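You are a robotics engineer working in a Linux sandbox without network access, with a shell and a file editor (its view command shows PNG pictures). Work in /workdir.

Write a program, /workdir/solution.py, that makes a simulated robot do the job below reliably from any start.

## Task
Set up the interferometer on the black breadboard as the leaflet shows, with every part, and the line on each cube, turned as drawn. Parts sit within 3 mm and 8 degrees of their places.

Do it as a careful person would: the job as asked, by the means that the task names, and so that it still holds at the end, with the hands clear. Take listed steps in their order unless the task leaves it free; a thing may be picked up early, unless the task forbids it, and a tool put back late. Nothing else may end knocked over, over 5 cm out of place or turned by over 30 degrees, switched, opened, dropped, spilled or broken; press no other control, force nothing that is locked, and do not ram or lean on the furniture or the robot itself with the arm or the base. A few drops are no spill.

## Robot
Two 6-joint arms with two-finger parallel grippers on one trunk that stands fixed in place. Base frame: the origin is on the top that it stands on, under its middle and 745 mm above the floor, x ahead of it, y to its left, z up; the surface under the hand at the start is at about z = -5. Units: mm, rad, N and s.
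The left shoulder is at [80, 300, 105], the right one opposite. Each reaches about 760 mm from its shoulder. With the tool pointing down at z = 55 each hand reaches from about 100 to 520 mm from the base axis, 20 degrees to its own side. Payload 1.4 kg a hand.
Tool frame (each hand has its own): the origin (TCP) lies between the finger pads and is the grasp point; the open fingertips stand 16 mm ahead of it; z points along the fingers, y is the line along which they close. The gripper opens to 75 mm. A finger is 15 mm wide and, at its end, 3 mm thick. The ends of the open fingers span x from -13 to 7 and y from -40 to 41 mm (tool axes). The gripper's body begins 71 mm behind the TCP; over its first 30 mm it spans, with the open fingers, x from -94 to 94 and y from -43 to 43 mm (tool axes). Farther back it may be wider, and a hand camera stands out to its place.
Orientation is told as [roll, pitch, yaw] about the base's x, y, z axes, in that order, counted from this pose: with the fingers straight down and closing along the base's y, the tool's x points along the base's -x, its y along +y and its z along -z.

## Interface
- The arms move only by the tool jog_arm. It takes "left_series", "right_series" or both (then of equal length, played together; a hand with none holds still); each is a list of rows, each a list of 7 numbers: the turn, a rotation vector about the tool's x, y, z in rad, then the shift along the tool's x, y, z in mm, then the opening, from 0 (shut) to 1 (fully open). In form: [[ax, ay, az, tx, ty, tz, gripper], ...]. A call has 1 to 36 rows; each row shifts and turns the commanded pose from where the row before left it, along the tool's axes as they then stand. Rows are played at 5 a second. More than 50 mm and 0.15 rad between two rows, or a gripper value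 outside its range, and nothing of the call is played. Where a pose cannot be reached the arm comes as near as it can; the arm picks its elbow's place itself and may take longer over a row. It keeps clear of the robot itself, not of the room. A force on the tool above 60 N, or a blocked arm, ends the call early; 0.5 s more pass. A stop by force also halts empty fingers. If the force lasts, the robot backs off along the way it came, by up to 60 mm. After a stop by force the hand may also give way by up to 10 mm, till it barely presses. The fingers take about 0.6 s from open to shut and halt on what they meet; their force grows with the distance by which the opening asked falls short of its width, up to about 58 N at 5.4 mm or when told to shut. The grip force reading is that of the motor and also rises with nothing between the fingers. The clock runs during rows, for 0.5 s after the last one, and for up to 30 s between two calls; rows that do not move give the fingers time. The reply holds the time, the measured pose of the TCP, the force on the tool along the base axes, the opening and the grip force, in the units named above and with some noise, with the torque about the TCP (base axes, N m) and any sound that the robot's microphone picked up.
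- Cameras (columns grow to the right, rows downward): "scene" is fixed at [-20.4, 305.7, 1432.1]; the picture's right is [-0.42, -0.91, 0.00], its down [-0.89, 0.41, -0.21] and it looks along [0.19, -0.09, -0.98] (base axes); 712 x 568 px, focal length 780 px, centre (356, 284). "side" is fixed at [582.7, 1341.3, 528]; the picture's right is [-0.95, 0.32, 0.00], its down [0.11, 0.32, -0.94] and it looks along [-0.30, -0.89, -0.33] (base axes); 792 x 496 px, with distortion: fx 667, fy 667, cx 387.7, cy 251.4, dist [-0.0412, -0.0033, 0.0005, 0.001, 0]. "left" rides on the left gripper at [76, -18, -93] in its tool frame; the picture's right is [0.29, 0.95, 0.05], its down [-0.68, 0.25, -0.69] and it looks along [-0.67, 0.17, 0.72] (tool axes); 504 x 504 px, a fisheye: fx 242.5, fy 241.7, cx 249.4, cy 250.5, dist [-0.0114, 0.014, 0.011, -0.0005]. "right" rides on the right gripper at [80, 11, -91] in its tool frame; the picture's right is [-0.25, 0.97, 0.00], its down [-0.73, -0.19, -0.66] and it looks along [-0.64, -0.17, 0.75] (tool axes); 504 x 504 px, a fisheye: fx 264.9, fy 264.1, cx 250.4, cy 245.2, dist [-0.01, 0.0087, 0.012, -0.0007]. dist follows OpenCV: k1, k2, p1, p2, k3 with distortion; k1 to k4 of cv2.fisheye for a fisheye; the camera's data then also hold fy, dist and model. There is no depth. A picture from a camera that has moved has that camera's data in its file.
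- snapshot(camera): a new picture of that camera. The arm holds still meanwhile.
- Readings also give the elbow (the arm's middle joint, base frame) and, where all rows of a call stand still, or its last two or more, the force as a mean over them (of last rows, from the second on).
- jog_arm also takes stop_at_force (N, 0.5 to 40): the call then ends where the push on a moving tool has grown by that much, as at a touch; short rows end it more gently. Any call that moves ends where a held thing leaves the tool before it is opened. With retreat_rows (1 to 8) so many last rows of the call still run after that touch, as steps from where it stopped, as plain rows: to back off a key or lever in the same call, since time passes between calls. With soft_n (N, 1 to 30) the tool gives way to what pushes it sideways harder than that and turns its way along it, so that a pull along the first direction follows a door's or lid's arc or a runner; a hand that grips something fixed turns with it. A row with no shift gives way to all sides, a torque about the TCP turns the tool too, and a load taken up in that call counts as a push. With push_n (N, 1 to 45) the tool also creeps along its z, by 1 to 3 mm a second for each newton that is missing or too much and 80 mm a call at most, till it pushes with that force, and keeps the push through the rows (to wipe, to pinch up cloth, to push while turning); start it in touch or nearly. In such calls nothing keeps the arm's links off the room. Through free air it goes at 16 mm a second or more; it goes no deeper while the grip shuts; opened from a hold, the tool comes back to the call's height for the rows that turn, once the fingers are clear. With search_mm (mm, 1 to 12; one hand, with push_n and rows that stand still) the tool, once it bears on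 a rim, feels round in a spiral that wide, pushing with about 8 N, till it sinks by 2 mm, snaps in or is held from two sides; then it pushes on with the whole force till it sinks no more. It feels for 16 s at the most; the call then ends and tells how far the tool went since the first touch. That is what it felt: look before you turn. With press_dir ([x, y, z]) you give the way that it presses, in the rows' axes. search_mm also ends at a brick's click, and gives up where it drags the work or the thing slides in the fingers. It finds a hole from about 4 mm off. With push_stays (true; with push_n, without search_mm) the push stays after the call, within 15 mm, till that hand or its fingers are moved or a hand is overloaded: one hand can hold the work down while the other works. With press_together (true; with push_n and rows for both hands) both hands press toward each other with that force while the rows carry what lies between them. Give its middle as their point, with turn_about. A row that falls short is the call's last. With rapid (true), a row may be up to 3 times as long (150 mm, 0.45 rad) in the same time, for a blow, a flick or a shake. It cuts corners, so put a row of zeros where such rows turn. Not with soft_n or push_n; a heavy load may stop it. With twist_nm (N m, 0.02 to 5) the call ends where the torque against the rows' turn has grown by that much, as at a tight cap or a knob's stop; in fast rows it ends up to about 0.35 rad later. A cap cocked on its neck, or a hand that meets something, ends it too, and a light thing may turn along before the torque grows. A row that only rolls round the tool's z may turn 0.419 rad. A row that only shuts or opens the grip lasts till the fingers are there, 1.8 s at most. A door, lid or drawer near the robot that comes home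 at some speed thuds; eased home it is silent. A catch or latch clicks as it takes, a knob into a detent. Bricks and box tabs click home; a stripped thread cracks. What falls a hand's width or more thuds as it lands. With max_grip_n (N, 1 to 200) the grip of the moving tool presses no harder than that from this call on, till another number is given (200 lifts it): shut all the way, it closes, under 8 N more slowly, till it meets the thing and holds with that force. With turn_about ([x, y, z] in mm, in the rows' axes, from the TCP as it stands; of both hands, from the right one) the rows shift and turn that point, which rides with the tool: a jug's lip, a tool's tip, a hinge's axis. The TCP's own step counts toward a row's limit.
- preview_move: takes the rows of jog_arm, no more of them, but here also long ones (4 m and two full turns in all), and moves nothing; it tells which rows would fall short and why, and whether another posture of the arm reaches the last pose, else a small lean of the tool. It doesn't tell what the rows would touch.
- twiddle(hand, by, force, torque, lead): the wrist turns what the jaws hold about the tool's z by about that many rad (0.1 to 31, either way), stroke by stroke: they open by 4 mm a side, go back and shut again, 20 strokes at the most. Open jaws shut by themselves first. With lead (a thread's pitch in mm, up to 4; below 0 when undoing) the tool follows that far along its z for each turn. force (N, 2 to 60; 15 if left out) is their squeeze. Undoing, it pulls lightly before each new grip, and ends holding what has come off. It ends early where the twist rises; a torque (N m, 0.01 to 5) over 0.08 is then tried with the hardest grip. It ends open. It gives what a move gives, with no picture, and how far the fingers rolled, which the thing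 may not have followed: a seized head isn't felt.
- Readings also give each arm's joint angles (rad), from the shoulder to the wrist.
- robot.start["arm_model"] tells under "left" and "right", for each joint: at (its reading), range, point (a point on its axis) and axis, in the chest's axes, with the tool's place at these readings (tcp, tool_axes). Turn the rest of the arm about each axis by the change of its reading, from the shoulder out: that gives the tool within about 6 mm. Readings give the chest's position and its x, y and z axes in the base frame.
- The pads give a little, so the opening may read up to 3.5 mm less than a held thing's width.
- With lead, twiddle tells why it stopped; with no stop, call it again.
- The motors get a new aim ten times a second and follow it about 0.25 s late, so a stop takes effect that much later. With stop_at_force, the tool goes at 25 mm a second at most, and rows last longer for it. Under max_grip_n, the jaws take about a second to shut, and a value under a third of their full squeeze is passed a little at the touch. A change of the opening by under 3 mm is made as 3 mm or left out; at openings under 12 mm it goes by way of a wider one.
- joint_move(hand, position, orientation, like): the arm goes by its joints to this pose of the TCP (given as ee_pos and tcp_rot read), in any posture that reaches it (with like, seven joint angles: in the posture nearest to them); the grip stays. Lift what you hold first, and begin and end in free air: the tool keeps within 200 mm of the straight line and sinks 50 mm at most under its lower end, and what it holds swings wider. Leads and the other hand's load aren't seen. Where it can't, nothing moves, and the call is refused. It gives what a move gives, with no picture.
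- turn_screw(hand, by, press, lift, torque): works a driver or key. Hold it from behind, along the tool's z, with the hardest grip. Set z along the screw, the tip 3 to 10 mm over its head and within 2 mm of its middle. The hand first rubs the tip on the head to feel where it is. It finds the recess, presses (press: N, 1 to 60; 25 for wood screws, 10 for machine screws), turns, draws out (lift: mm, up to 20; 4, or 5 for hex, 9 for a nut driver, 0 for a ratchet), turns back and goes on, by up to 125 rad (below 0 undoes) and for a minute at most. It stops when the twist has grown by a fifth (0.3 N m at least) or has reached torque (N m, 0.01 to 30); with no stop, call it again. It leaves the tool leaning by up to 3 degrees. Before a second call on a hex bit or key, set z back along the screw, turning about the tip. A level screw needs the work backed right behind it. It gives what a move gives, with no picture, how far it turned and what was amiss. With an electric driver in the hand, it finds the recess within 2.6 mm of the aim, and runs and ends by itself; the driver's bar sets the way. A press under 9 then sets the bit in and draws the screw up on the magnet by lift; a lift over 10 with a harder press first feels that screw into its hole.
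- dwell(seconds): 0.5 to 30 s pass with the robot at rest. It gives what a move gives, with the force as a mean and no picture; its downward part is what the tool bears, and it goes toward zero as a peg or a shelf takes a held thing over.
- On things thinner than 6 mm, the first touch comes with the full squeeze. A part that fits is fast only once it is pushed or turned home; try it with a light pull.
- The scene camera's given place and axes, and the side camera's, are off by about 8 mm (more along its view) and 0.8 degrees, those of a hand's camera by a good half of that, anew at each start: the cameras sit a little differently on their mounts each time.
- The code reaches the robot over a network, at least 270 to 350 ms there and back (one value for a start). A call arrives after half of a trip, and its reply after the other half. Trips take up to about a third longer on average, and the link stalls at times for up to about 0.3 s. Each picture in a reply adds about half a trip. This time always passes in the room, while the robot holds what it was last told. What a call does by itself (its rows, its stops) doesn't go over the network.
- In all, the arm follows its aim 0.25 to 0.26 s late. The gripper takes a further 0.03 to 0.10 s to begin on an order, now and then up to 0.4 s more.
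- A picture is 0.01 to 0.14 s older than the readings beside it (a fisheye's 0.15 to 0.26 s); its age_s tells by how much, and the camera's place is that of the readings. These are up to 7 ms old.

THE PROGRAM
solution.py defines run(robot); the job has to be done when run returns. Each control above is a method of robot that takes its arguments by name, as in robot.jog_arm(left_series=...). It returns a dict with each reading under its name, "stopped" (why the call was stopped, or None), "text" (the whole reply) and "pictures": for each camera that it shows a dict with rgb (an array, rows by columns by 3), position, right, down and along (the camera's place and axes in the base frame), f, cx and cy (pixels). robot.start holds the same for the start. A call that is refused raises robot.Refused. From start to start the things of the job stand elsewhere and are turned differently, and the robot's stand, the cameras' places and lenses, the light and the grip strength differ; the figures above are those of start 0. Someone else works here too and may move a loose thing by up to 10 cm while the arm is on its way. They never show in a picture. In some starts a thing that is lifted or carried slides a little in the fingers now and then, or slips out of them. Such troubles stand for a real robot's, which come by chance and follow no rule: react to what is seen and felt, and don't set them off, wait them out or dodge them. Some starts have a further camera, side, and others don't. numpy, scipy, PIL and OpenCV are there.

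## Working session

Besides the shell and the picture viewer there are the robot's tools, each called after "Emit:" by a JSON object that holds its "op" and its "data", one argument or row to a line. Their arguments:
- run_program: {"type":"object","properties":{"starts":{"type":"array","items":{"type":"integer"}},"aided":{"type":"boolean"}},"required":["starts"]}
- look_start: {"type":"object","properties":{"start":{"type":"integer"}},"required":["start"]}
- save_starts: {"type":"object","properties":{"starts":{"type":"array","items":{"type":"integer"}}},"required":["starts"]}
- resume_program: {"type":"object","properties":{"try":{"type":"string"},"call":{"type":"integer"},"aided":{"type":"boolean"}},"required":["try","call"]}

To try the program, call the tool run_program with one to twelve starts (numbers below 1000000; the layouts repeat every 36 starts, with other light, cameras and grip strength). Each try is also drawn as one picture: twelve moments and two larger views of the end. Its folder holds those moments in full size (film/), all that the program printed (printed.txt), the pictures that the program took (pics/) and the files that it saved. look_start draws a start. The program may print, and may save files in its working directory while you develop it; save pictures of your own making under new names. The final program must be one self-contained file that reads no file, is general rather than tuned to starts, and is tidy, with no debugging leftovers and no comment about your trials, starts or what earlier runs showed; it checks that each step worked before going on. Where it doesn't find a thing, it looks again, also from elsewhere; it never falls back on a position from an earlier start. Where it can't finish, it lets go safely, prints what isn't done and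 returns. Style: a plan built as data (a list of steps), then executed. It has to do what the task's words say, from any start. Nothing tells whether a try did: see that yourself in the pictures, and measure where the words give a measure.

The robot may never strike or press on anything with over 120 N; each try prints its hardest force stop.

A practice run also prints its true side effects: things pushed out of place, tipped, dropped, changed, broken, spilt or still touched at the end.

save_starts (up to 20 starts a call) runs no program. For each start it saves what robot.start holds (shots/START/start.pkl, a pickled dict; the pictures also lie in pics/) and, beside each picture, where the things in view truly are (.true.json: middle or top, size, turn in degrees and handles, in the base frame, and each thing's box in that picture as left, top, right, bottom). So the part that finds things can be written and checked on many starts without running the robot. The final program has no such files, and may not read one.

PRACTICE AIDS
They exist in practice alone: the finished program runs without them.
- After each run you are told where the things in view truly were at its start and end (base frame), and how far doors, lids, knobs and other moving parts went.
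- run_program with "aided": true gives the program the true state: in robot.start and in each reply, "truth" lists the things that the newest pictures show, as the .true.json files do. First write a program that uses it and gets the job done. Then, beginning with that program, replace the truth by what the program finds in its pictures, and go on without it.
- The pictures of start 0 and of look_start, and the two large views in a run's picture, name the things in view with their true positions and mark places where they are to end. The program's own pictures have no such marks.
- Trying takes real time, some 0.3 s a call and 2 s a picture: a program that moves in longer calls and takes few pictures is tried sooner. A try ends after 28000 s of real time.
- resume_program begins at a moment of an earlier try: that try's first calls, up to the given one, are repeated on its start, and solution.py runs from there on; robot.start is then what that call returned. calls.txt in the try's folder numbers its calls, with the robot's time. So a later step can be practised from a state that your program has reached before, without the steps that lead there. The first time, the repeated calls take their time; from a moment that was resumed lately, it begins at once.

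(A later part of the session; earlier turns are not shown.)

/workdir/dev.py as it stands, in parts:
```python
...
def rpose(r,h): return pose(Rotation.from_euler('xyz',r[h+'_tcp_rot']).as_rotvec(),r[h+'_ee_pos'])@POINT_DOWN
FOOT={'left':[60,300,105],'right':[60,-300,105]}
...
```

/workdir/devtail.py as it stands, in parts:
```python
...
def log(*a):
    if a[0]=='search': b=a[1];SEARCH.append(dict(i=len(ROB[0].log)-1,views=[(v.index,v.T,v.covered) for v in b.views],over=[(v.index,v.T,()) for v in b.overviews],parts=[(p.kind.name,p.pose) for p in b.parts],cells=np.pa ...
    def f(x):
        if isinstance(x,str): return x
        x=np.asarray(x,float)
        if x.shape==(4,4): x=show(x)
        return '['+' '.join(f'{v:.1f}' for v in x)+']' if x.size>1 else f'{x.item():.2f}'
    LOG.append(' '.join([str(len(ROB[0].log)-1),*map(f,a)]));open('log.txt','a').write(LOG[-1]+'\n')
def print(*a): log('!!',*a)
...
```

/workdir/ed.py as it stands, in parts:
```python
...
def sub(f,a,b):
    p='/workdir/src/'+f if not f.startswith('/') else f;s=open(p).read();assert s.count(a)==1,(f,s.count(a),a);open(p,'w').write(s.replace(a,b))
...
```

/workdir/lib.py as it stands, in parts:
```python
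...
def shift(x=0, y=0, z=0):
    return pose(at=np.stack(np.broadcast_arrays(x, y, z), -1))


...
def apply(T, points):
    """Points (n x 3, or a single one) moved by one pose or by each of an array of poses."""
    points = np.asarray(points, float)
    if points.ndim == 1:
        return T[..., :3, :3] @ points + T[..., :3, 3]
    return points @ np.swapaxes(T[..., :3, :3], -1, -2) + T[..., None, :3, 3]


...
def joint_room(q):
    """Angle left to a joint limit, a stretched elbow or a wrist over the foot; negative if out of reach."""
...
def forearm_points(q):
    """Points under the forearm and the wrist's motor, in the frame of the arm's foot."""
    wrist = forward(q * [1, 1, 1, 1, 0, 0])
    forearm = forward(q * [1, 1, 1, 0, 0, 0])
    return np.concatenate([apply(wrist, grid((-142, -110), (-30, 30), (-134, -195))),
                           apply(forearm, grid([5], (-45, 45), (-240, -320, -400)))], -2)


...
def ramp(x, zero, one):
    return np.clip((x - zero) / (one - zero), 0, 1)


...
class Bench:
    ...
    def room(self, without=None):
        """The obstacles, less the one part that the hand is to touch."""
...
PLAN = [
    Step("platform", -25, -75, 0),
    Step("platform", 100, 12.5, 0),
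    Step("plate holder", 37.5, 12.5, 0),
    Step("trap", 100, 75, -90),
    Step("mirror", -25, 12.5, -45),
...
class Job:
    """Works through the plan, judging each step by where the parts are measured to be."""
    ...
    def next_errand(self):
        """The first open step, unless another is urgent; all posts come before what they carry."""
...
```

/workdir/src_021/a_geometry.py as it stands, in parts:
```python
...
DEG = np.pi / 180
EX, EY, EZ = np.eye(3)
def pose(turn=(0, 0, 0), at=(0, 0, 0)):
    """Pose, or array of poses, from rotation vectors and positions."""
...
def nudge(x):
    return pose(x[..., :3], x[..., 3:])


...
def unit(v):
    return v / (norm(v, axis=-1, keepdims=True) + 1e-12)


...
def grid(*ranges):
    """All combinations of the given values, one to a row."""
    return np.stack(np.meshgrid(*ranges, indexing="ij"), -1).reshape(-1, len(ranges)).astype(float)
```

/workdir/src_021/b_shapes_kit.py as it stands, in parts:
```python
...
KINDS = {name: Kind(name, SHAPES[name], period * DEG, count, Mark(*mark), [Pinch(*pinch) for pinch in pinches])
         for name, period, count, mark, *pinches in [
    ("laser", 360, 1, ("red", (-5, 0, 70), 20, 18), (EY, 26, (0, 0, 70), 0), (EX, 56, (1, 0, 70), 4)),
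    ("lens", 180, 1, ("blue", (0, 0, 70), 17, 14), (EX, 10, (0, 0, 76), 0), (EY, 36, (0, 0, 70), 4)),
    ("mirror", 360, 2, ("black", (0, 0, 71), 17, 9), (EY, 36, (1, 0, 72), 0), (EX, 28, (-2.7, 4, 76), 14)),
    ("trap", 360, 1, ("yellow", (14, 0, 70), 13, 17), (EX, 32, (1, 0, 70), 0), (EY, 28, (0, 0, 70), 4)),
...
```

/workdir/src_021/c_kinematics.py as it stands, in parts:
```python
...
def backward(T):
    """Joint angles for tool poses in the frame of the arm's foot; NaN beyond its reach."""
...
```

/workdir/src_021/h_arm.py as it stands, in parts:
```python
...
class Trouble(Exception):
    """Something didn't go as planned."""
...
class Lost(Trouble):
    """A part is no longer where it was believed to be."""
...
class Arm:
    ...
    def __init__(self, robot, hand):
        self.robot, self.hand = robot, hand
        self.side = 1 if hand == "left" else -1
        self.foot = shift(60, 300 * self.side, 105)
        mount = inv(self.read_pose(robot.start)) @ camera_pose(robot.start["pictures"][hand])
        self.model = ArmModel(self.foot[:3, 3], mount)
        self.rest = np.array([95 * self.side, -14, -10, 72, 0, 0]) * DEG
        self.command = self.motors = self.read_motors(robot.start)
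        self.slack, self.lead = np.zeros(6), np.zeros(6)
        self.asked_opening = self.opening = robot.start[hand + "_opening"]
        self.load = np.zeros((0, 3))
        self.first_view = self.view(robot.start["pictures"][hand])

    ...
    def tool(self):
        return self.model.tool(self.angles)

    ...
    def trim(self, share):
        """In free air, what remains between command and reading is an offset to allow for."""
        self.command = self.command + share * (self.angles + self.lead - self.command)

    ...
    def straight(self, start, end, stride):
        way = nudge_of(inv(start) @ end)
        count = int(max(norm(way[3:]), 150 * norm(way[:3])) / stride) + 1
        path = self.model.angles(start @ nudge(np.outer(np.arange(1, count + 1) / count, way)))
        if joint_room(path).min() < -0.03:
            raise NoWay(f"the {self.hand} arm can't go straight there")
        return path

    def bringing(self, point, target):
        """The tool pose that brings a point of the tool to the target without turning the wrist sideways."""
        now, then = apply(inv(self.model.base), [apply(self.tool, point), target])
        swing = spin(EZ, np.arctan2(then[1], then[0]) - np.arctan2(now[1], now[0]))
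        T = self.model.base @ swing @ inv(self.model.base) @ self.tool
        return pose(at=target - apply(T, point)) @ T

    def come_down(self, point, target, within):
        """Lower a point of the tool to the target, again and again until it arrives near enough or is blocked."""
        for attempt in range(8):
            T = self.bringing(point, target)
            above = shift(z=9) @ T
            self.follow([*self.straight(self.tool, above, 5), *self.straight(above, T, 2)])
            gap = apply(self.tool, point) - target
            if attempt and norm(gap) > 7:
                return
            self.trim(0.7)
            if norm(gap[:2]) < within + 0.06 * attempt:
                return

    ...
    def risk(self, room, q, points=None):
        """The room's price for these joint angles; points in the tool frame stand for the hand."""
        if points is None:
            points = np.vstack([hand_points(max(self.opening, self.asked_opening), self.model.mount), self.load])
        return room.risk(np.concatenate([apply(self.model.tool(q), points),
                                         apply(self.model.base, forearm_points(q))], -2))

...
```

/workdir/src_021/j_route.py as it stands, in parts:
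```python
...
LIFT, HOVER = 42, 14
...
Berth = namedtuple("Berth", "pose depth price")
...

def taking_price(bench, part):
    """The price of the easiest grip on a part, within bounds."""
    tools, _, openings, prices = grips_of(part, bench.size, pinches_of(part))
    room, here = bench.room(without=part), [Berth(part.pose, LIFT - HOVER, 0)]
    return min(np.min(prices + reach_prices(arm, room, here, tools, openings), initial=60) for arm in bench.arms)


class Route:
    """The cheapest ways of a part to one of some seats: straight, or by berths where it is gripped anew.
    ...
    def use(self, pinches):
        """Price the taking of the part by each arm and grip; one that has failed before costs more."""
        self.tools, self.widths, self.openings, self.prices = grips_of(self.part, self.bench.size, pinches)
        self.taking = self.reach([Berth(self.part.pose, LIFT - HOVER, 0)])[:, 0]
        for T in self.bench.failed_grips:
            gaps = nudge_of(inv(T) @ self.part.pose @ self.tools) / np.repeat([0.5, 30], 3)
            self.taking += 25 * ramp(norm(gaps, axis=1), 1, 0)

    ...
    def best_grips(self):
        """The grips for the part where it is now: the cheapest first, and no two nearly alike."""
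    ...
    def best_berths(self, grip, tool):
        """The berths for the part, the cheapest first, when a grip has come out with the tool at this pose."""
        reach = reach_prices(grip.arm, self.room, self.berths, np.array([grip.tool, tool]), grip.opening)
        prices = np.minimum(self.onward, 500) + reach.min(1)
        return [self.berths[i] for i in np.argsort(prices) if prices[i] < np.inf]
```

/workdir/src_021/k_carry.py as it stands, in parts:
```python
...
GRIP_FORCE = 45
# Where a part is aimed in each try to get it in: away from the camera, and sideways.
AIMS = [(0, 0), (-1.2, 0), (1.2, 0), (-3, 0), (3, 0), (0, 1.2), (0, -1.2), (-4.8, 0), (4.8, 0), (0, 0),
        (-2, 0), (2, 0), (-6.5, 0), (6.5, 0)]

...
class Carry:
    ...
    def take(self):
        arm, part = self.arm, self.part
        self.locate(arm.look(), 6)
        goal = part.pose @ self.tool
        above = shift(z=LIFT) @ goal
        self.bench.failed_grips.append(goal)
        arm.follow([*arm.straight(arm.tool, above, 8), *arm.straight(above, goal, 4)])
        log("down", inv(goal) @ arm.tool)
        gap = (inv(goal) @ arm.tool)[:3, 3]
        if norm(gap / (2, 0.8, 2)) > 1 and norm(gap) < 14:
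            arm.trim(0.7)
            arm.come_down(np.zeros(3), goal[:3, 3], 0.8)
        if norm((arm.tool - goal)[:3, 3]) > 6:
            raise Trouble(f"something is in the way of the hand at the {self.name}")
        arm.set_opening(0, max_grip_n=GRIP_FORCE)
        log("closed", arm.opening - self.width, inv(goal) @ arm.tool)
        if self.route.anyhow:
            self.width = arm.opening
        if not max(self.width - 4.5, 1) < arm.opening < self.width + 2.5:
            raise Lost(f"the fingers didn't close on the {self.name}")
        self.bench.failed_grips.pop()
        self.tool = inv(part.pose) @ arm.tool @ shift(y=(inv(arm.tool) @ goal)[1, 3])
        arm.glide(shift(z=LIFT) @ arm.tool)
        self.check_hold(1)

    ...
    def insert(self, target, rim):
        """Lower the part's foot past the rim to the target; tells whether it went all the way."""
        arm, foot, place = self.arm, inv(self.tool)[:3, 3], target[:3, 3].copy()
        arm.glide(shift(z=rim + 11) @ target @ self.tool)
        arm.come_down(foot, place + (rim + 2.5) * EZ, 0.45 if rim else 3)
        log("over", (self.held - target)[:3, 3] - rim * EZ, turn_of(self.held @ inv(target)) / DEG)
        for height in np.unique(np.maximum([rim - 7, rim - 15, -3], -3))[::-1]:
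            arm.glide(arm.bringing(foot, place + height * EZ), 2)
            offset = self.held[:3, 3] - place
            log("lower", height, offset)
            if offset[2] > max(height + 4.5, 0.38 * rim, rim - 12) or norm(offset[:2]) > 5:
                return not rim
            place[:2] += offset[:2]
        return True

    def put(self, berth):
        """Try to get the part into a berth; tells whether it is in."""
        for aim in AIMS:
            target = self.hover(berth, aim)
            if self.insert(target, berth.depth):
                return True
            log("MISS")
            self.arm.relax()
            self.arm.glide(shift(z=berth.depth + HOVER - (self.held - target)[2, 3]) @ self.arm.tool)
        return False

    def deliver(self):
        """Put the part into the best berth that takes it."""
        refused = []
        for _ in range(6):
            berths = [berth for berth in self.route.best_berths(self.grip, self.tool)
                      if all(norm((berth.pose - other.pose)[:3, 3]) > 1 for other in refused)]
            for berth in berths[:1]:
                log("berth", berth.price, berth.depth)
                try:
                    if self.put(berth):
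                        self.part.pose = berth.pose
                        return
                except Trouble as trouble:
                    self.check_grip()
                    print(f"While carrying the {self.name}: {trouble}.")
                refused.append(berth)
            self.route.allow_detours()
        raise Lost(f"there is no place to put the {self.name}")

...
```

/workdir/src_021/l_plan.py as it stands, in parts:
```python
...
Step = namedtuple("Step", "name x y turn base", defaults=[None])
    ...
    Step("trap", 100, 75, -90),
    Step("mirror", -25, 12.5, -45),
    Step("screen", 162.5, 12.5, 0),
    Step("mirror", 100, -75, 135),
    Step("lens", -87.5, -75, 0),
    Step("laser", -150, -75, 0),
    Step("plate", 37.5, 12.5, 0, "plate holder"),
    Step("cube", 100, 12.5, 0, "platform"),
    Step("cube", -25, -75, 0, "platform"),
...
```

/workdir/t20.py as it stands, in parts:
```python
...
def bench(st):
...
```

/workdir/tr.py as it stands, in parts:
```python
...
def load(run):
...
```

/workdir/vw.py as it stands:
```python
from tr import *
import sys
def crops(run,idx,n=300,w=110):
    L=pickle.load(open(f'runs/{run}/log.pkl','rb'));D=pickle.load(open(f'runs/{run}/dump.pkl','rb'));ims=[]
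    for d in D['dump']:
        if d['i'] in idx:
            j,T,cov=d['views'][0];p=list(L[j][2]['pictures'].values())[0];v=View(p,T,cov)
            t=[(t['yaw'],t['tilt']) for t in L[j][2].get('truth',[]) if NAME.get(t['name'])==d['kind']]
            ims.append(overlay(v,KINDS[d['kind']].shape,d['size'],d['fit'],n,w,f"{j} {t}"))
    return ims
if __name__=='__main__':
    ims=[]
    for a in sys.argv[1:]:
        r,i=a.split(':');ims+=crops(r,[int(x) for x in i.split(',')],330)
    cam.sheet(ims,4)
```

View /workdir/v/a.png

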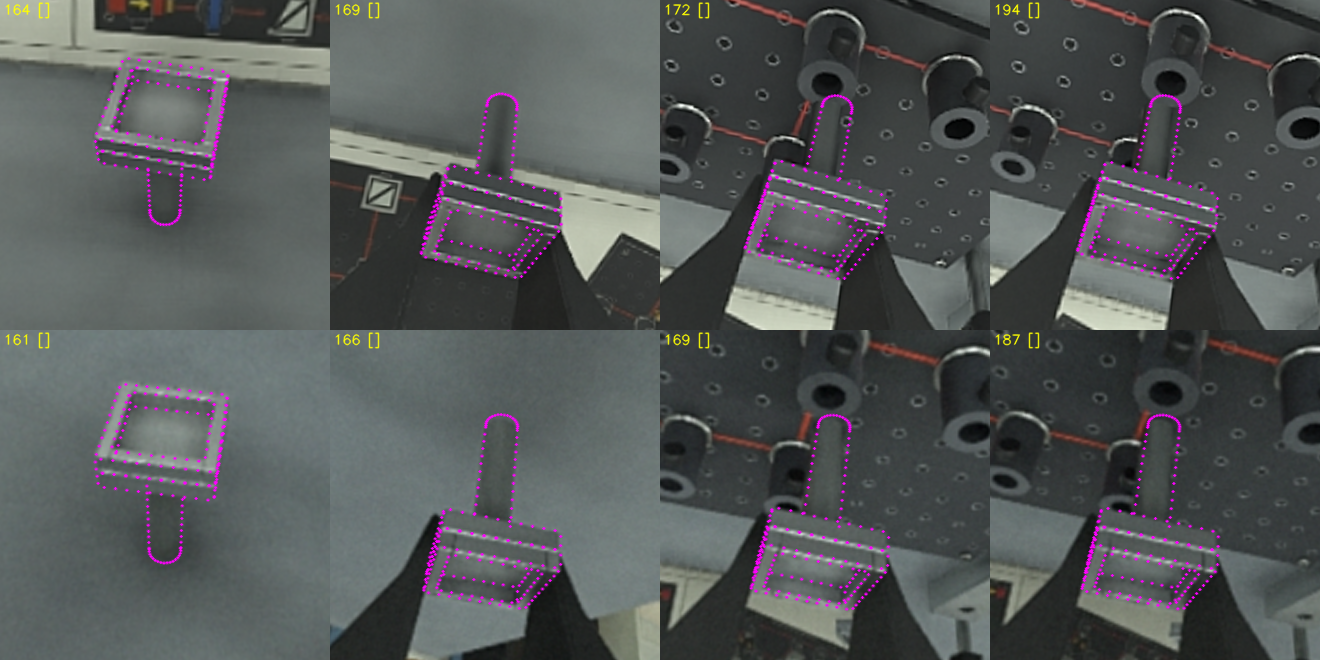

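```bash
cd /workdir && cat > t63.py <<'E'
from dev import *
import glob,re,sys
def vecs(l): return [np.array(x.split(),float) for x in re.findall(r'\[([^\]]*)\]',l)]
def collect(pat):
  R=[]
  for d in sorted(glob.glob(pat)):
    D=pickle.load(open(d+'/dump.pkl','rb'));H={e['i']:e for e in D['dump'] if e['f']=='fit_held'};c=None
    for l in open(d+'/log.txt'):
        w=l.split()
        if len(w)<2: continue
        if w[1]=='==': hand='left' if ' left ' in l else 'right';c=dict(run=d[5:],i=w[0],kind=l.split('== ')[1].split(' '+hand)[0],hand=hand,hops=[],fits=[],berths=0);R.append(c)
        elif w[1]=='held':
            e=H[int(w[0])];T=e['tools'][hand];camT=T@e['views'][0][1];away=unit(((T@e['fit'])-camT)[:3,3]*(1,1,0));F=np.array([away,np.cross(EZ,away),EZ])
            if not c['fits']: c['fits'].append(e['args'][0])
            c['fits'].append(e['fit'])
        elif w[1]=='berth': c['berths']+=1;n=0;c['rim']=float(w[3])
        elif w[1]=='over': c['hops'].append(dict(n=n,over=F@vecs(l)[0],F=F,T=T,fit=c['fits'][-1],low=[],miss=False));n+=1
        elif w[1]=='lower': c['hops'][-1]['low'].append(F@vecs(l)[0])
        elif w[1]=='MISS': c['hops'][-1]['miss']=True
  return [c for c in R if c['hops'] and c['rim']>0]
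if __name__=='__main__':
  R=collect('runs/02[0-4]_*');print(len(R),np.bincount([len(c['hops'])-1 for c in R]))
  for k in KINDS: print(k,[len(c['hops'])-1 for c in R if c['kind']==k])
  for c in R:
    if len(c['hops'])>3:
        h=c['hops'][-1];foot=lambda f:(h['F']@h['T'][:3,:3]@(h['fit']-f)[:3,3])
        print(c['run'][9:],c['i'],c['kind'][:8],len(c['hops'])-1,'hit',(AIMS[h['n']]+h['low'][0][:2]).round(1),'last-rigid',foot(c['fits'][0]).round(1),'last-first',foot(c['fits'][1]).round(1),'z',np.round(np.median([x['low'][0][2] for x in c['hops'][:-1]])-c['rim'],1))
E
OMP_NUM_THREADS=1 python3 t63.py
```

```text
259 [185  44  10  11   1   1   1   3   0   0   0   0   1   0   0   1   0   0   0   0   0   0   0   0   0   0   0   0   0   0   0   0   0   0   0   0   1]
laser [0, 0, 0, 0, 1, 0, 0, 3, 1, 0, 1, 0, 2, 0, 0, 2, 0, 1, 1, 3, 0, 0, 1, 0, 0, 12, 0]
lens [0, 0, 0, 0, 1, 0, 2, 0, 0, 0, 0, 0, 1, 0, 0, 0, 2, 0, 6, 0, 0]
mirror [0, 0, 0, 0, 0, 0, 1, 2, 0, 0, 2, 0, 0, 1, 0, 2, 0, 1, 0, 1, 0, 0, 3, 0, 0, 5, 1, 1, 0, 1, 0, 0, 0, 0, 1, 1, 0, 0, 0, 0, 0, 0, 1, 0]
trap [0, 1, 0, 0, 0, 0, 0, 3, 0, 0, 0, 0, 0, 7, 0, 0, 1, 0, 0, 0, 2, 1, 0, 0]
platform [0, 1, 1, 0, 0, 0, 3, 0, 0, 0, 1, 3, 0, 0, 0, 15, 0, 0, 3, 1, 0, 0, 0, 1, 0, 0, 0, 1, 1, 0, 3, 1, 0, 0, 3, 0, 36, 1, 3, 7, 4]
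plate holder [0, 2, 1, 0, 0, 1, 0, 0, 1, 0, 1, 1, 0, 0, 0, 0, 0, 0, 0, 0, 0]
screen [1, 1, 2, 1, 0, 1, 1, 0, 1, 0, 0, 0, 0, 0, 0, 0, 0, 0, 0, 0, 3, 0, 0]
cube [0, 7, 0, 0, 0, 0, 0, 0, 1, 0, 0, 0, 0, 0, 0, 0, 0, 0, 0, 0, 0, 0, 0, 0, 0, 0, 0, 0, 0, 0, 0, 0, 0, 0, 0, 0, 0, 0]
plate [0, 0, 0, 0, 0, 0, 1, 1, 0, 0, 0, 0, 0, 0, 0, 0, 0, 0, 0, 0]
30 534 cube 7 hit [-1.1  0.3] last-rigid [-0.3 -0.2 -0.6] last-first [-0.2 -0.6 -1. ] z 0.7
7 393 platform 3 hit [-1.9  0.5] last-rigid [ 1.2 -0.6 -1.6] last-first [-0.  -0.3  0.1] z -0.2
30 172 platform 3 hit [-2.7 -0.6] last-rigid [-0.4 -0.7 -0.2] last-first [ 0.1 -1.2  0. ] z 0.2
30 260 trap 3 hit [-4.2 -0.2] last-rigid [ 1.   3.1 -1.6] last-first [ 0.   0.1 -0.1] z 0.1
30 420 laser 3 hit [-4.9 -0.4] last-rigid [-0.5 -1.3 -7.3] last-first [ 0.  -0.6 -7.5] z -2.0
47 158 platform 15 hit [-1.6 -0.1] last-rigid [0.3 0.3 1.1] last-first [0.4 1.7 0.5] z -0.5
50 141 platform 3 hit [-2.9 -0.6] last-rigid [-1.2 -2.   0.1] last-first [-0.2 -1.7 -0.3] z -0.0
51 291 mirror 3 hit [-2.6 -0. ] last-rigid [-0.1  0.2 -0.4] last-first [-0.   0.1  0.1] z -0.5
63 173 trap 7 hit [-4.6  0.9] last-rigid [ 0.8 -0.7 -0.9] last-first [ 0.2  0.1 -2.7] z -0.7
63 373 mirror 5 hit [0.  1.2] last-rigid [ 0.6  0.  -0.5] last-first [ 0.   0.3 -0.1] z -0.5
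68 161 platform 3 hit [-2.8  0.3] last-rigid [ 0.4  0.1 -2.7] last-first [ 0.   0.5 -2.7] z -0.3
68 446 laser 3 hit [-3.4  1.1] last-rigid [  1.3  -0.1 -12.3] last-first [  0.   -0.7 -12.6] z -1.0
41 150 platform 3 hit [-2.7  0.6] last-rigid [-0.  -0.3  0.4] last-first [-0.   0.1  0.4] z 0.0
41 321 screen 3 hit [-1.8  0.2] last-rigid [0.4 0.  0.5] last-first [ 0.  -0.3  0. ] z 2.0
41 369 lens 6 hit [ 0.  -1.4] last-rigid [ 0.7 -2.  -0.2] last-first [ 0.1 -1.8 -0.8] z -0.8
42 161 platform 36 hit [ 4.8 -0.3] last-rigid [  1.    2.4 -14.5] last-first [  0.4   2.4 -13.2] z -1.6
42 581 platform 3 hit [-3.4 -0.6] last-rigid [-3.2 -0.4 -3.3] last-first [-3.7  1.5 -2.8] z 1.5
45 164 platform 7 hit [-2.8 -0.3] last-rigid [-0.3  0.5 -0.4] last-first [-0.2  0.8 -0.1] z 0.3
45 341 platform 4 hit [1.6 0.4] last-rigid [-0.5 -0.   0.7] last-first [ 0.1 -0.6  0.1] z -0.9
45 506 laser 12 hit [-7.4 -0.3] last-rigid [  0.2  -1.8 -11. ] last-first [ -0.7  -2.8 -10.6] z -2.8
```

```bash
cd /workdir && cat > t64.py <<'E'
from t63 import *
from scipy.optimize import minimize
R=[c for c in collect('runs/02[0-4]_*') if c['rim']>20]
G=grid(np.arange(-10,8,.2),np.arange(-5,5.1,.2))
def N(x,m,s): return np.exp(-.5*((x-m)/s)**2)/s
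def model(p):
    w=1/(1+np.exp(-p[0]));px=(1-w)*N(G[:,0],p[1],abs(p[2]))+w*N(G[:,0],p[3],abs(p[4]));py=.92*N(G[:,1],0,abs(p[5]))+.08*N(G[:,1],0,1.5)
    P=px*py;return P/P.sum(),lambda a,s=0:.98/(1+np.exp((norm(G-a,axis=1)-p[6])/np.hypot(.2,s)))
def nll(p):
    P,hit=model(p);t=0
    for c in R:
        l=P.copy()
        for h in c['hops'][:14]: q=hit(AIMS[h['n']]+h['over'][:2]);l=l*(1-q if h['miss'] else q)
        t-=np.log(l.sum()+1e-9)
    return t+((p[5]-.45)/.1)**2/2
r=minimize(nll,[-1.5,-.5,1,-2,2.5,.45,1.2],method='L-BFGS-B');print(r.x,r.fun)
P,hit=model(r.x);C=grid(np.arange(-9,7,.1),np.arange(-4,4.1,.1));C=C[::1];Hm=np.float32([hit(a,.15) for a in C])
def seq(A):
    l=P.copy();o=[]
    for a in A: l=l*(1-hit(np.array(a),.15));o.append(l.sum())
    return np.round(np.array(o)*100,1)
print(seq(AIMS));l=P.copy();A=[]
for _ in range(20): b=(Hm@l).argmax();A.append(tuple(C[b].round(1).tolist()));l=l*(1-Hm[b])
print(A,seq(A))
E
OMP_NUM_THREADS=1 python3 t64.py
```

```text
[-4.31 -0.69  1.35 -6.24  0.02  0.44  1.79] 223.84372410707388
[32.2 14.   9.8  4.3  3.7  3.2  2.7  1.5  1.5  1.4  1.2  1.2  0.9  0.9]
[(-0.7, 0.0), (1.2, 0.0), (-2.7, 0.0), (-5.3, 0.0), (-0.7, -1.0), (-0.7, 2.0), (2.3, 0.0), (-2.6, -0.9), (-0.1, -2.8), (-2.7, 1.9), (0.9, 2.4), (-5.5, 0.0), (2.6, -0.8), (-2.4, -3.1), (-1.2, 3.8), (1.2, -3.0), (-0.2, 0.3), (3.6, 0.9), (-5.2, -2.0), (-5.1, 1.9)] [27.4 16.2  5.5  3.9  2.8  2.   1.3  1.   0.7  0.6  0.5  0.3  0.3  0.2  0.2  0.1  0.1  0.1  0.1  0.1]
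```

```bash
cd /workdir && sed -n '/^548 ==/,/^757 ==/p' runs/023_start68/log.txt | cut -c1-130 | awk 'NR<15 || /berth|!!|look|admit|==|down|closed/'; sed -n '/^300 ==/,/^350 /p' runs/024_start45/log.txt | cut -c1-130 | head -12;  OMP_NUM_THREADS=1 python3 vw.py 023_start68:551,552,553,554,555,556,557,558,559,560,561,562,698,699 024_start45:303,304
```

```text
548 == cube left 8.66 23.94 -24.00 24.54 [488.3 38.4 -4.5]
553 look 2.64 [0.0 0.0 0.5 0.9 0.9 -0.2]
554 down [-0.3 -0.1 -0.2 -1.9 0.8 -2.8]
556 closed -0.34 [0.0 0.2 -0.3 2.1 0.3 5.2]
558 held [3.7 5.4] [-0.1 0.0 0.1 0.5 -0.1 0.3] [-0.1 0.3 -0.5]
558 berth 0.00 5.46
561 held [5.6 5.6] [-0.1 -0.0 0.0 0.0 0.1 0.1] [-0.0 0.1 -0.1]
567 over [0.1 0.3 1.7] [0.6 0.9 -0.1]
568 lower -1.54 [6.8 -2.1 5.9]
568 MISS
571 held [5.9 5.9] [-1.1 0.0 0.3 -0.0 0.0 -0.0] [0.0 0.4 0.0]
575 over [-0.3 -0.1 4.0] [-0.1 -0.5 -0.3]
576 lower -1.54 [0.8 -0.2 2.8]
577 lower -3.00 [0.1 0.0 2.2]
685 berth 2.00 0.00
695 look 2.87 [0.0 0.0 -0.4 2.3 -3.4 0.1]
695 == plate left 6.94 5.75 -48.00 36.77 [674.7 454.9 0.3]
698 look 1.63 [0.0 0.0 -2.2 1.2 -3.8 -0.1]
699 down [0.5 0.2 -0.4 2.4 -2.5 5.5]
705 !! Setback: something is in the way of the hand at the plate.
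734 == plate left 22.54 5.75 -54.00 40.13 [674.4 454.8 -0.4]
737 look 2.00 [0.0 0.0 2.9 1.2 -2.2 -0.1]
738 down [-0.2 -0.6 -0.1 -5.1 2.3 -2.9]
743 closed -0.95 [-0.2 -0.7 -0.1 -1.5 1.1 -0.9]
745 berth 0.00 10.44
757 look 1.84 [0.0 0.0 0.1 0.3 0.2 -0.0]
757 == cube left 5.40 23.94 -12.00 25.06 [146.7 -39.2 -4.9]
300 == platform right 5.36 32.98 -30.00 60.64 [574.7 -210.8 -2.2]
303 look 2.39 [0.0 0.0 4.3 -0.3 0.8 0.2]
304 down [-0.2 0.4 -0.1 3.0 0.7 1.8]
309 !! Setback: something is in the way of the hand at the platform.
341 confirm platform [6.5 2.2 3.0] [0.0 0.0 90.3 -25.2 -75.0 3.8]
341 confirm lens [4.9 1.8 3.0] [-0.0 -0.0 -179.7 -87.4 -75.0 4.0]
341 confirm plate holder [5.9 1.7 3.0] [-0.0 -0.0 -179.5 37.4 12.4 3.4]
341 confirm platform [5.5 1.7 4.0] [0.0 0.0 154.8 293.1 288.4 -12.3]
341 == platform right 6.33 32.98 -36.00 55.33 [572.4 -211.0 -2.5]
346 look 1.16 [0.0 0.0 4.8 4.3 -5.6 0.1]
347 down [-0.6 -0.1 0.7 3.8 0.9 5.9]
352 closed -0.88 [-0.7 -0.0 0.9 3.9 0.5 3.8]
```

View /workdir/v/a.png

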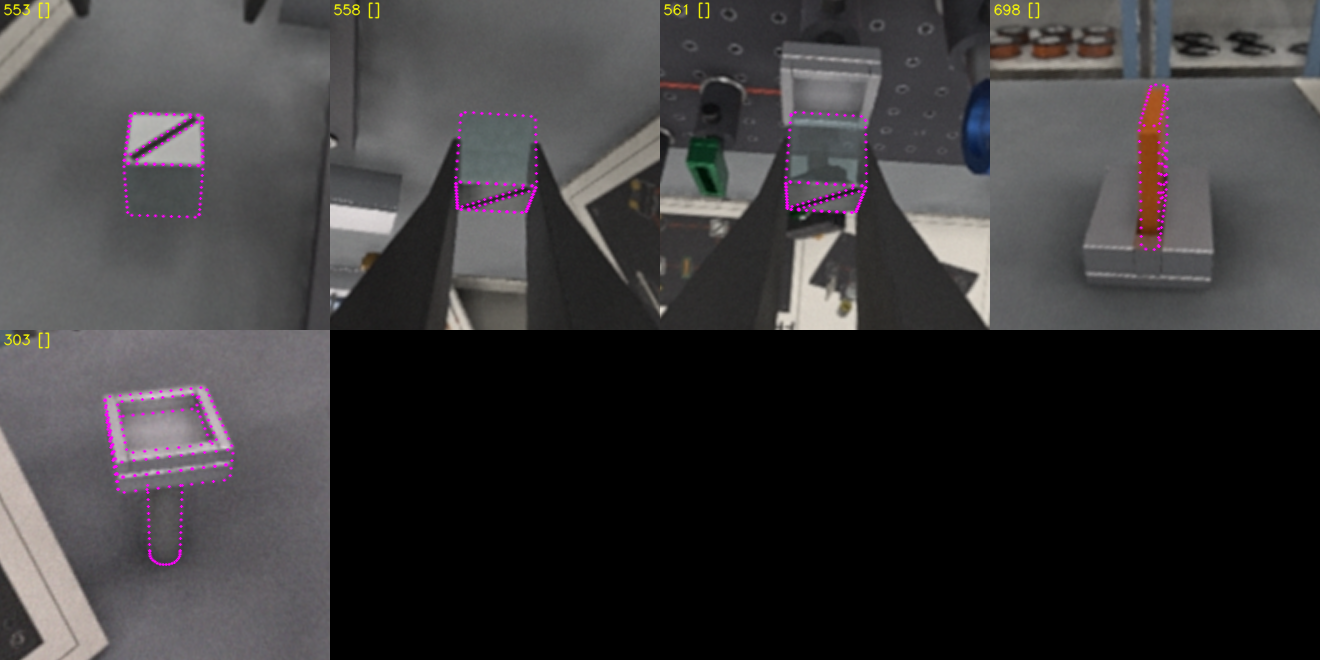

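```bash
cd /workdir && cat > t65.py <<'E'
from dev import *
import sys
run=sys.argv[1];L=pickle.load(open(f'runs/{run}/log.pkl','rb'))
T={h:rpose(L[0][2],h) for h in FOOT}
for i,(n,k,r) in enumerate(L[:int(sys.argv[3])]):
    if n!='jog_arm': continue
    h='left' if 'left_series' in k else 'right';t=T[h]
    for row in k[h+'_series']: t=t@nudge(np.array(row[:6]))
    T[h]=rpose(r,h) if (r['stopped']) else t
    if i>=int(sys.argv[2]):
        F=inv(pose(at=FOOT[h]));q=backward(F@rpose(r,h))
        print(i,len(k[h+'_series']),r[h+'_ee_pos'],(q/DEG).round(1),'cmd-q',((backward(F@t)-q)/DEG).round(1),r[h+'_contact_force'])
E
python3 t65.py 024_start45 301 310; python3 t65.py 024_start45 345 353; python3 t65.py 023_start68 697 705;  python3 t65.py 023_start68 552 557
```

```text
302 17 [587.5, -212.8, 108.3] [ 12.3  44.5 -40.7  58.5 -18.4  36.5] cmd-q [ 0.1  1.5 -5.6  2.5  0.5 -0.4] [6.8, 3.1, 1.8]
304 14 [587.8, -206.0, 60.9] [ 12.7  42.  -25.2  43.3 -16.4  31.6] cmd-q [ 0.2  0.9 -3.   1.3  0.3 -0.1] [5.0, 1.7, -0.2]
305 9 [593.0, -210.4, 74.5] [ 12.1  42.  -27.9  45.  -16.2  31.5] cmd-q [-0.   2.  -1.2  0.4 -0.3  0.4] [0.0, 0.7, 1.5]
306 7 [588.3, -206.0, 54.7] [ 12.7  42.1 -23.8  41.7 -16.3  31.6] cmd-q [ 0.2  0.4 -1.8  0.9 -0.2  0.2] [4.4, 1.4, 1.1]
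307 3 [587.8, -207.2, 53.7] [ 12.6  42.  -23.5  41.6 -16.2  31.5] cmd-q [ 0.2  1.2 -2.5  1.3 -0.2  0.3] [-1.8, 0.2, -0.8]
308 3 [587.8, -207.2, 53.8] [ 12.6  42.  -23.5  41.6 -16.2  31.5] cmd-q [ 0.2  1.2 -2.4  1.2 -0.2  0.3] [-2.3, 0.0, -0.1]
309 9 [589.0, -208.3, 106.8] [ 12.4  42.4 -36.2  53.6 -16.2  31.4] cmd-q [ 0.2  2.2 -2.7  1.7 -0.3  0.3] [-5.6, -1.4, -3.2]
345 28 [589.9, -210.4, 112.0] [  3.5  50.1 -50.9  68.8  32.6 -60. ] cmd-q [ 0.3  2.9 -4.2  2.3  0.5  0. ] [-3.2, 0.0, -1.1]
347 15 [597.1, -213.3, 47.9] [  2.9  54.6 -45.1  62.8  34.  -65.5] cmd-q [ 0.2 -0.3 -1.4  0.2  0.2  0.1] [7.4, -0.3, 1.2]
348 10 [597.4, -214.8, 55.6] [  2.7  55.  -47.6  64.9  34.1 -65.5] cmd-q [ 0.1  0.2 -1.7  0.2 -0.3  0.5] [5.5, 0.1, 1.3]
349 8 [597.3, -210.0, 55.6] [  3.2  55.3 -48.2  65.1  34.1 -65.5] cmd-q [ 0.4  0.3 -1.7  0.2 -0.3  0.5] [4.5, -0.8, 1.6]
350 8 [598.8, -213.1, 58.6] [  2.9  55.4 -48.9  65.5  34.1 -65.4] cmd-q [-0.1  0.1 -0.6 -0.4 -0.3  0.4] [2.9, 0.0, 0.9]
351 8 [597.7, -214.1, 52.1] [  2.8  55.1 -46.9  64.1  34.  -65.3] cmd-q [-0.  -0.2 -0.9 -0.2 -0.3  0.3] [7.6, -0.3, 1.7]
352 3 [597.4, -214.3, 50.2] [  2.7  54.8 -45.9  63.4  34.  -65.4] cmd-q [-0.   0.1 -1.9  0.5 -0.3  0.4] [-0.6, 0.9, 0.1]
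697 28 [668.2, 458.1, 93.1] [ 18.9  61.5 -61.8  47.3 -22.4  23. ] cmd-q [-0.2  nan  nan  nan -0.4  0.1] [6.7, 2.6, 2.0]
699 15 [672.7, 456.8, 26.5] [ 18.9  62.7 -49.4  35.6 -23.7  25. ] cmd-q [ 0.1  0.4 -2.9  1.6 -0.6  0.5] [4.2, 1.0, 0.4]
700 9 [673.0, 459.2, 34.2] [ 19.1  63.  -51.8  37.5 -23.7  25. ] cmd-q [ 0.1  0.  -1.4  0.7  0.  -0. ] [4.3, 1.4, 0.8]
701 8 [669.0, 458.9, 28.3] [ 19.1  61.7 -48.3  35.7 -23.6  24.9] cmd-q [ 0.1  0.4 -2.9  1.3 -0.1  0.1] [5.1, 2.1, 0.0]
702 9 [673.4, 458.3, 42.0] [ 19.   62.5 -52.4  38.2 -23.7  25. ] cmd-q [-0.1  0.9 -2.   0.9  0.1 -0. ] [2.9, 1.8, 0.8]
703 3 [674.2, 458.4, 43.0] [ 19.   62.8 -53.2  38.6 -23.7  25. ] cmd-q [-0.2  0.9 -2.7  1.5  0.  -0.1] [-1.5, -1.5, -1.5]
704 3 [674.2, 458.4, 43.0] [ 19.   62.8 -53.2  38.6 -23.7  25. ] cmd-q [-0.2  0.9 -2.7  1.5  0.  -0.1] [-2.9, -0.3, -0.2]
552 32 [483.8, 46.2, 75.1] [-28.1  46.8 -40.2  70.  -20.3  54. ] cmd-q [-0.2  0.7 -2.7  1.4 -0.7  0.1] [3.3, -0.8, 1.3]
554 14 [485.0, 45.8, 20.5] [-28.2  47.1 -28.3  57.9 -19.9  53. ] cmd-q [-0.1  1.3 -0.7  0.3  0.3 -0.2] [0.6, 0.1, 1.1]
555 8 [484.1, 48.1, 13.8] [-28.   47.3 -27.2  57.  -19.9  53.1] cmd-q [ 0.1  0.9 -1.   0.4 -0.3  0.1] [-2.6, 1.0, 0.4]
556 3 [485.3, 47.4, 11.9] [-28.   47.7 -27.3  56.7 -19.8  53. ] cmd-q [ 0.1  0.5 -0.8  0.7 -0.3  0.2] [-5.5, 2.9, 0.4]
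```

```bash
cd /workdir && cat > /tmp/e.py <<'E'
from ed import *
sub('h_arm.py','''        if joint_room(path).min() < -0.03:''','''        if joint_room(path).min() < min(joint_room(self.angles), 0) - 0.03:''')
sub('h_arm.py','''        for attempt in range(8):
            T = self.bringing(point, target)''','''        heights = [0]
        for attempt in range(9):
            T = self.bringing(point, target)''')
sub('h_arm.py','''            if attempt and norm(gap) > 7:
                return
            self.trim(0.7)
            if norm(gap[:2]) < within + 0.06 * attempt:
                return''','''            heights.append(gap[2])
            if min(heights[-2:]) > 6:
                return
            self.trim(0.7 if attempt < 2 else 0.45)
            if norm(gap / (within, within, 2.8)) < 1 + 0.1 * attempt:
                return''')
sub('h_arm.py','''        """The room's price for these joint angles; points in the tool frame stand for the hand."""''','''        """The price of nearness to the room and the other arm; points in the tool frame stand for the hand."""''')
sub('h_arm.py','''        return room.risk(np.concatenate([apply(self.model.tool(q), points),
                                         apply(self.model.base, forearm_points(q))], -2))''','''        points = np.concatenate([apply(self.model.tool(q), points), apply(self.model.base, forearm_points(q))], -2)
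        return room.risk(points) + 12 * ramp(norm(points[..., :2] - self.other_arm, axis=-1).min(-1), 85, 50)''')
sub('h_arm.py','''        self.foot = shift(60, 300 * self.side, 105)
''','''        self.foot, self.other_arm = shift(60, 300 * self.side, 105), (60, -270 * self.side)
''')
sub('k_carry.py','''# Where a part is aimed in each try to get it in: away from the camera, and sideways.
AIMS = [(0, 0), (-1.2, 0), (1.2, 0), (-3, 0), (3, 0), (0, 1.2), (0, -1.2), (-4.8, 0), (4.8, 0), (0, 0),
        (-2, 0), (2, 0), (-6.5, 0), (6.5, 0)]''','''# Where a post is aimed in each try to get it in: away from the camera, and sideways. Other parts need less.
AIMS = np.array([(-0.7, 0), (-2.7, 0), (1.2, 0), (-4.8, 0), (-0.7, -1.6), (-0.7, 1.6), (3, 0), (-6.8, 0), (0, 0),
                 (-2.9, -1.9), (-2.9, 1.9), (1.5, -1.9), (1.5, 1.9), (5, 0), (-0.7, -3.4), (-0.7, 3.4)])''')
sub('k_carry.py','''        for aim in AIMS:''','''        for aim in AIMS * (1 if self.part.has_post else 0.5):''')
sub('k_carry.py','''0.45 if rim else 3)''','''0.55 if rim else 3)''')
sub('k_carry.py','''goal[:3, 3], 0.8)''','''goal[:3, 3], 1)''')
sub('k_carry.py','''        """Put the part into the best berth that takes it."""''','''        """Put the part into the best berth that takes it, or else back where it was."""''')
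sub('k_carry.py','''        raise Lost(f"there is no place to put the {self.name}")''','''        self.bench.failed_grips.append(self.part.pose @ self.grip.tool)
        self.put(present_berth(self.part))
        raise Trouble(f"there is no place to put the {self.name}")''')
sub('j_route.py','''def taking_price(bench, part):''','''def present_berth(part):
    return Berth(part.pose, LIFT - HOVER, 0)


def taking_price(bench, part):''')
sub('j_route.py','''[Berth(part.pose, LIFT - HOVER, 0)]
    return''','''[present_berth(part)]
    return''')
sub('j_route.py','''[Berth(self.part.pose, LIFT - HOVER, 0)]''','''[present_berth(self.part)]''')
E
PYTHONPATH=. python3 /tmp/e.py && ./build.sh devtail.py && cat > t66.py <<'E'
from t20 import *
import lib
P0=list(PLAN)
def g(a):
    st,order=a;lib.PLAN[:]=[P0[i] for i in order]+P0[9:]
    b=bench(st);J=Job.__new__(Job);J.bench=b;J.tries=Counter();J.setbacks=Counter();tot=0;out=[];seen=set()
    while e:=J.next_errand():
        if isinstance(e.aim,Step) and e.aim.base: break
        J.tries[e.aim]+=1;k=e.aim.name if isinstance(e.aim,Step) else 'ASIDE'
        R=[Route(b,p,e.seats) for p in e.parts]
        C=sorted([(r,g) for r in R for g in r.best_grips()],key=lambda c:c[1].price-20*e.parts[c[0].part])
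        if not C: J.setbacks[e.aim]+=2;out.append(f'{st}{k}NO');continue
        r,g=C[0];be=r.best_berths(g,g.tool)[0];r.part.pose=be.pose
        if e.aim not in seen: tot+=g.price
        seen.add(e.aim)
        if be.price>0 and not be.depth: out.append(f'{st}{k[:3]}T')
        elif g.price>14 and k!='ASIDE': out.append(f'{st}{k[:3]}{g.price:.0f}')
    return tot,out
if __name__=='__main__':
  for order in sys.argv[1:]:
    R=Pool(2).map(g,[(s,[int(c) for c in order]) for s in range(36) if s!=1],1)
    print(order,round(np.mean([r[0] for r in R]),1),' '.join(sum([r[1] for r in R],[])),flush=True)
E
OMP_NUM_THREADS=1 timeout 3000 python3 t66.py 012345678 012357864 012357846 012358764 > /tmp/t66.txt 2>&1; cat /tmp/t66.txt
```

```text
Still running in the background as job /tmp/bash_jobs.1000/c82c3d644398 (pid 12803).
```

```bash
cat /tmp/t66.txt; cd /workdir
```

```text
012345678 21.2 4lasT 7platformNO 7platformNO 11trapNO 11trapNO 22laserNO 22mir16 22laserNO 30ASIT 32lensNO 32lensNO 35platformNO 35trapNO 35platformNO 35trapNO
012357864 21.2 7platformNO 7platformNO 11trapNO 11trapNO 22laserNO 22mir16 22laserNO 30ASIT 32lensNO 32lensNO 35platformNO 35trapNO 35platformNO 35trapNO
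012357846 20.7 7platformNO 7platformNO 11trapNO 11trapNO 12mirT 22laserNO 22mir16 22laserNO 30ASIT 32lensNO 32lensNO 35platformNO 35trapNO 35platformNO 35trapNO
012358764 21.7 4lasT 7platformNO 7platformNO 11trapNO 11trapNO 22laserNO 22mir16 22laserNO 30ASIT 32lensNO 32lensNO 35platformNO 35trapNO 35platformNO 35trapNO
```

```bash
cd /workdir && cat > /tmp/e.py <<'E'
from ed import *
sub('l_plan.py','''    Step("mirror", -25, 12.5, -45),
    Step("screen", 162.5, 12.5, 0),
    Step("mirror", 100, -75, 135),
    Step("lens", -87.5, -75, 0),
    Step("laser", -150, -75, 0),
''','''    Step("screen", 162.5, 12.5, 0),
    Step("lens", -87.5, -75, 0),
    Step("laser", -150, -75, 0),
    Step("mirror", 100, -75, 135),
    Step("mirror", -25, 12.5, -45),
''')
E
PYTHONPATH=. python3 /tmp/e.py && cat > build.sh <<'E'
#!/bin/bash
# lib.py = all modules; solution.py = lib + dev tails, or (no arguments) the final file without log lines
cd /workdir; cat src/*.py > lib.py
if [ -n "$1" ]; then cat lib.py recorder.py "$@" > solution.py; else grep -v '^ *log(' lib.py > solution.py; fi
E
./build.sh devtail.py
```

```text
(no output)
```

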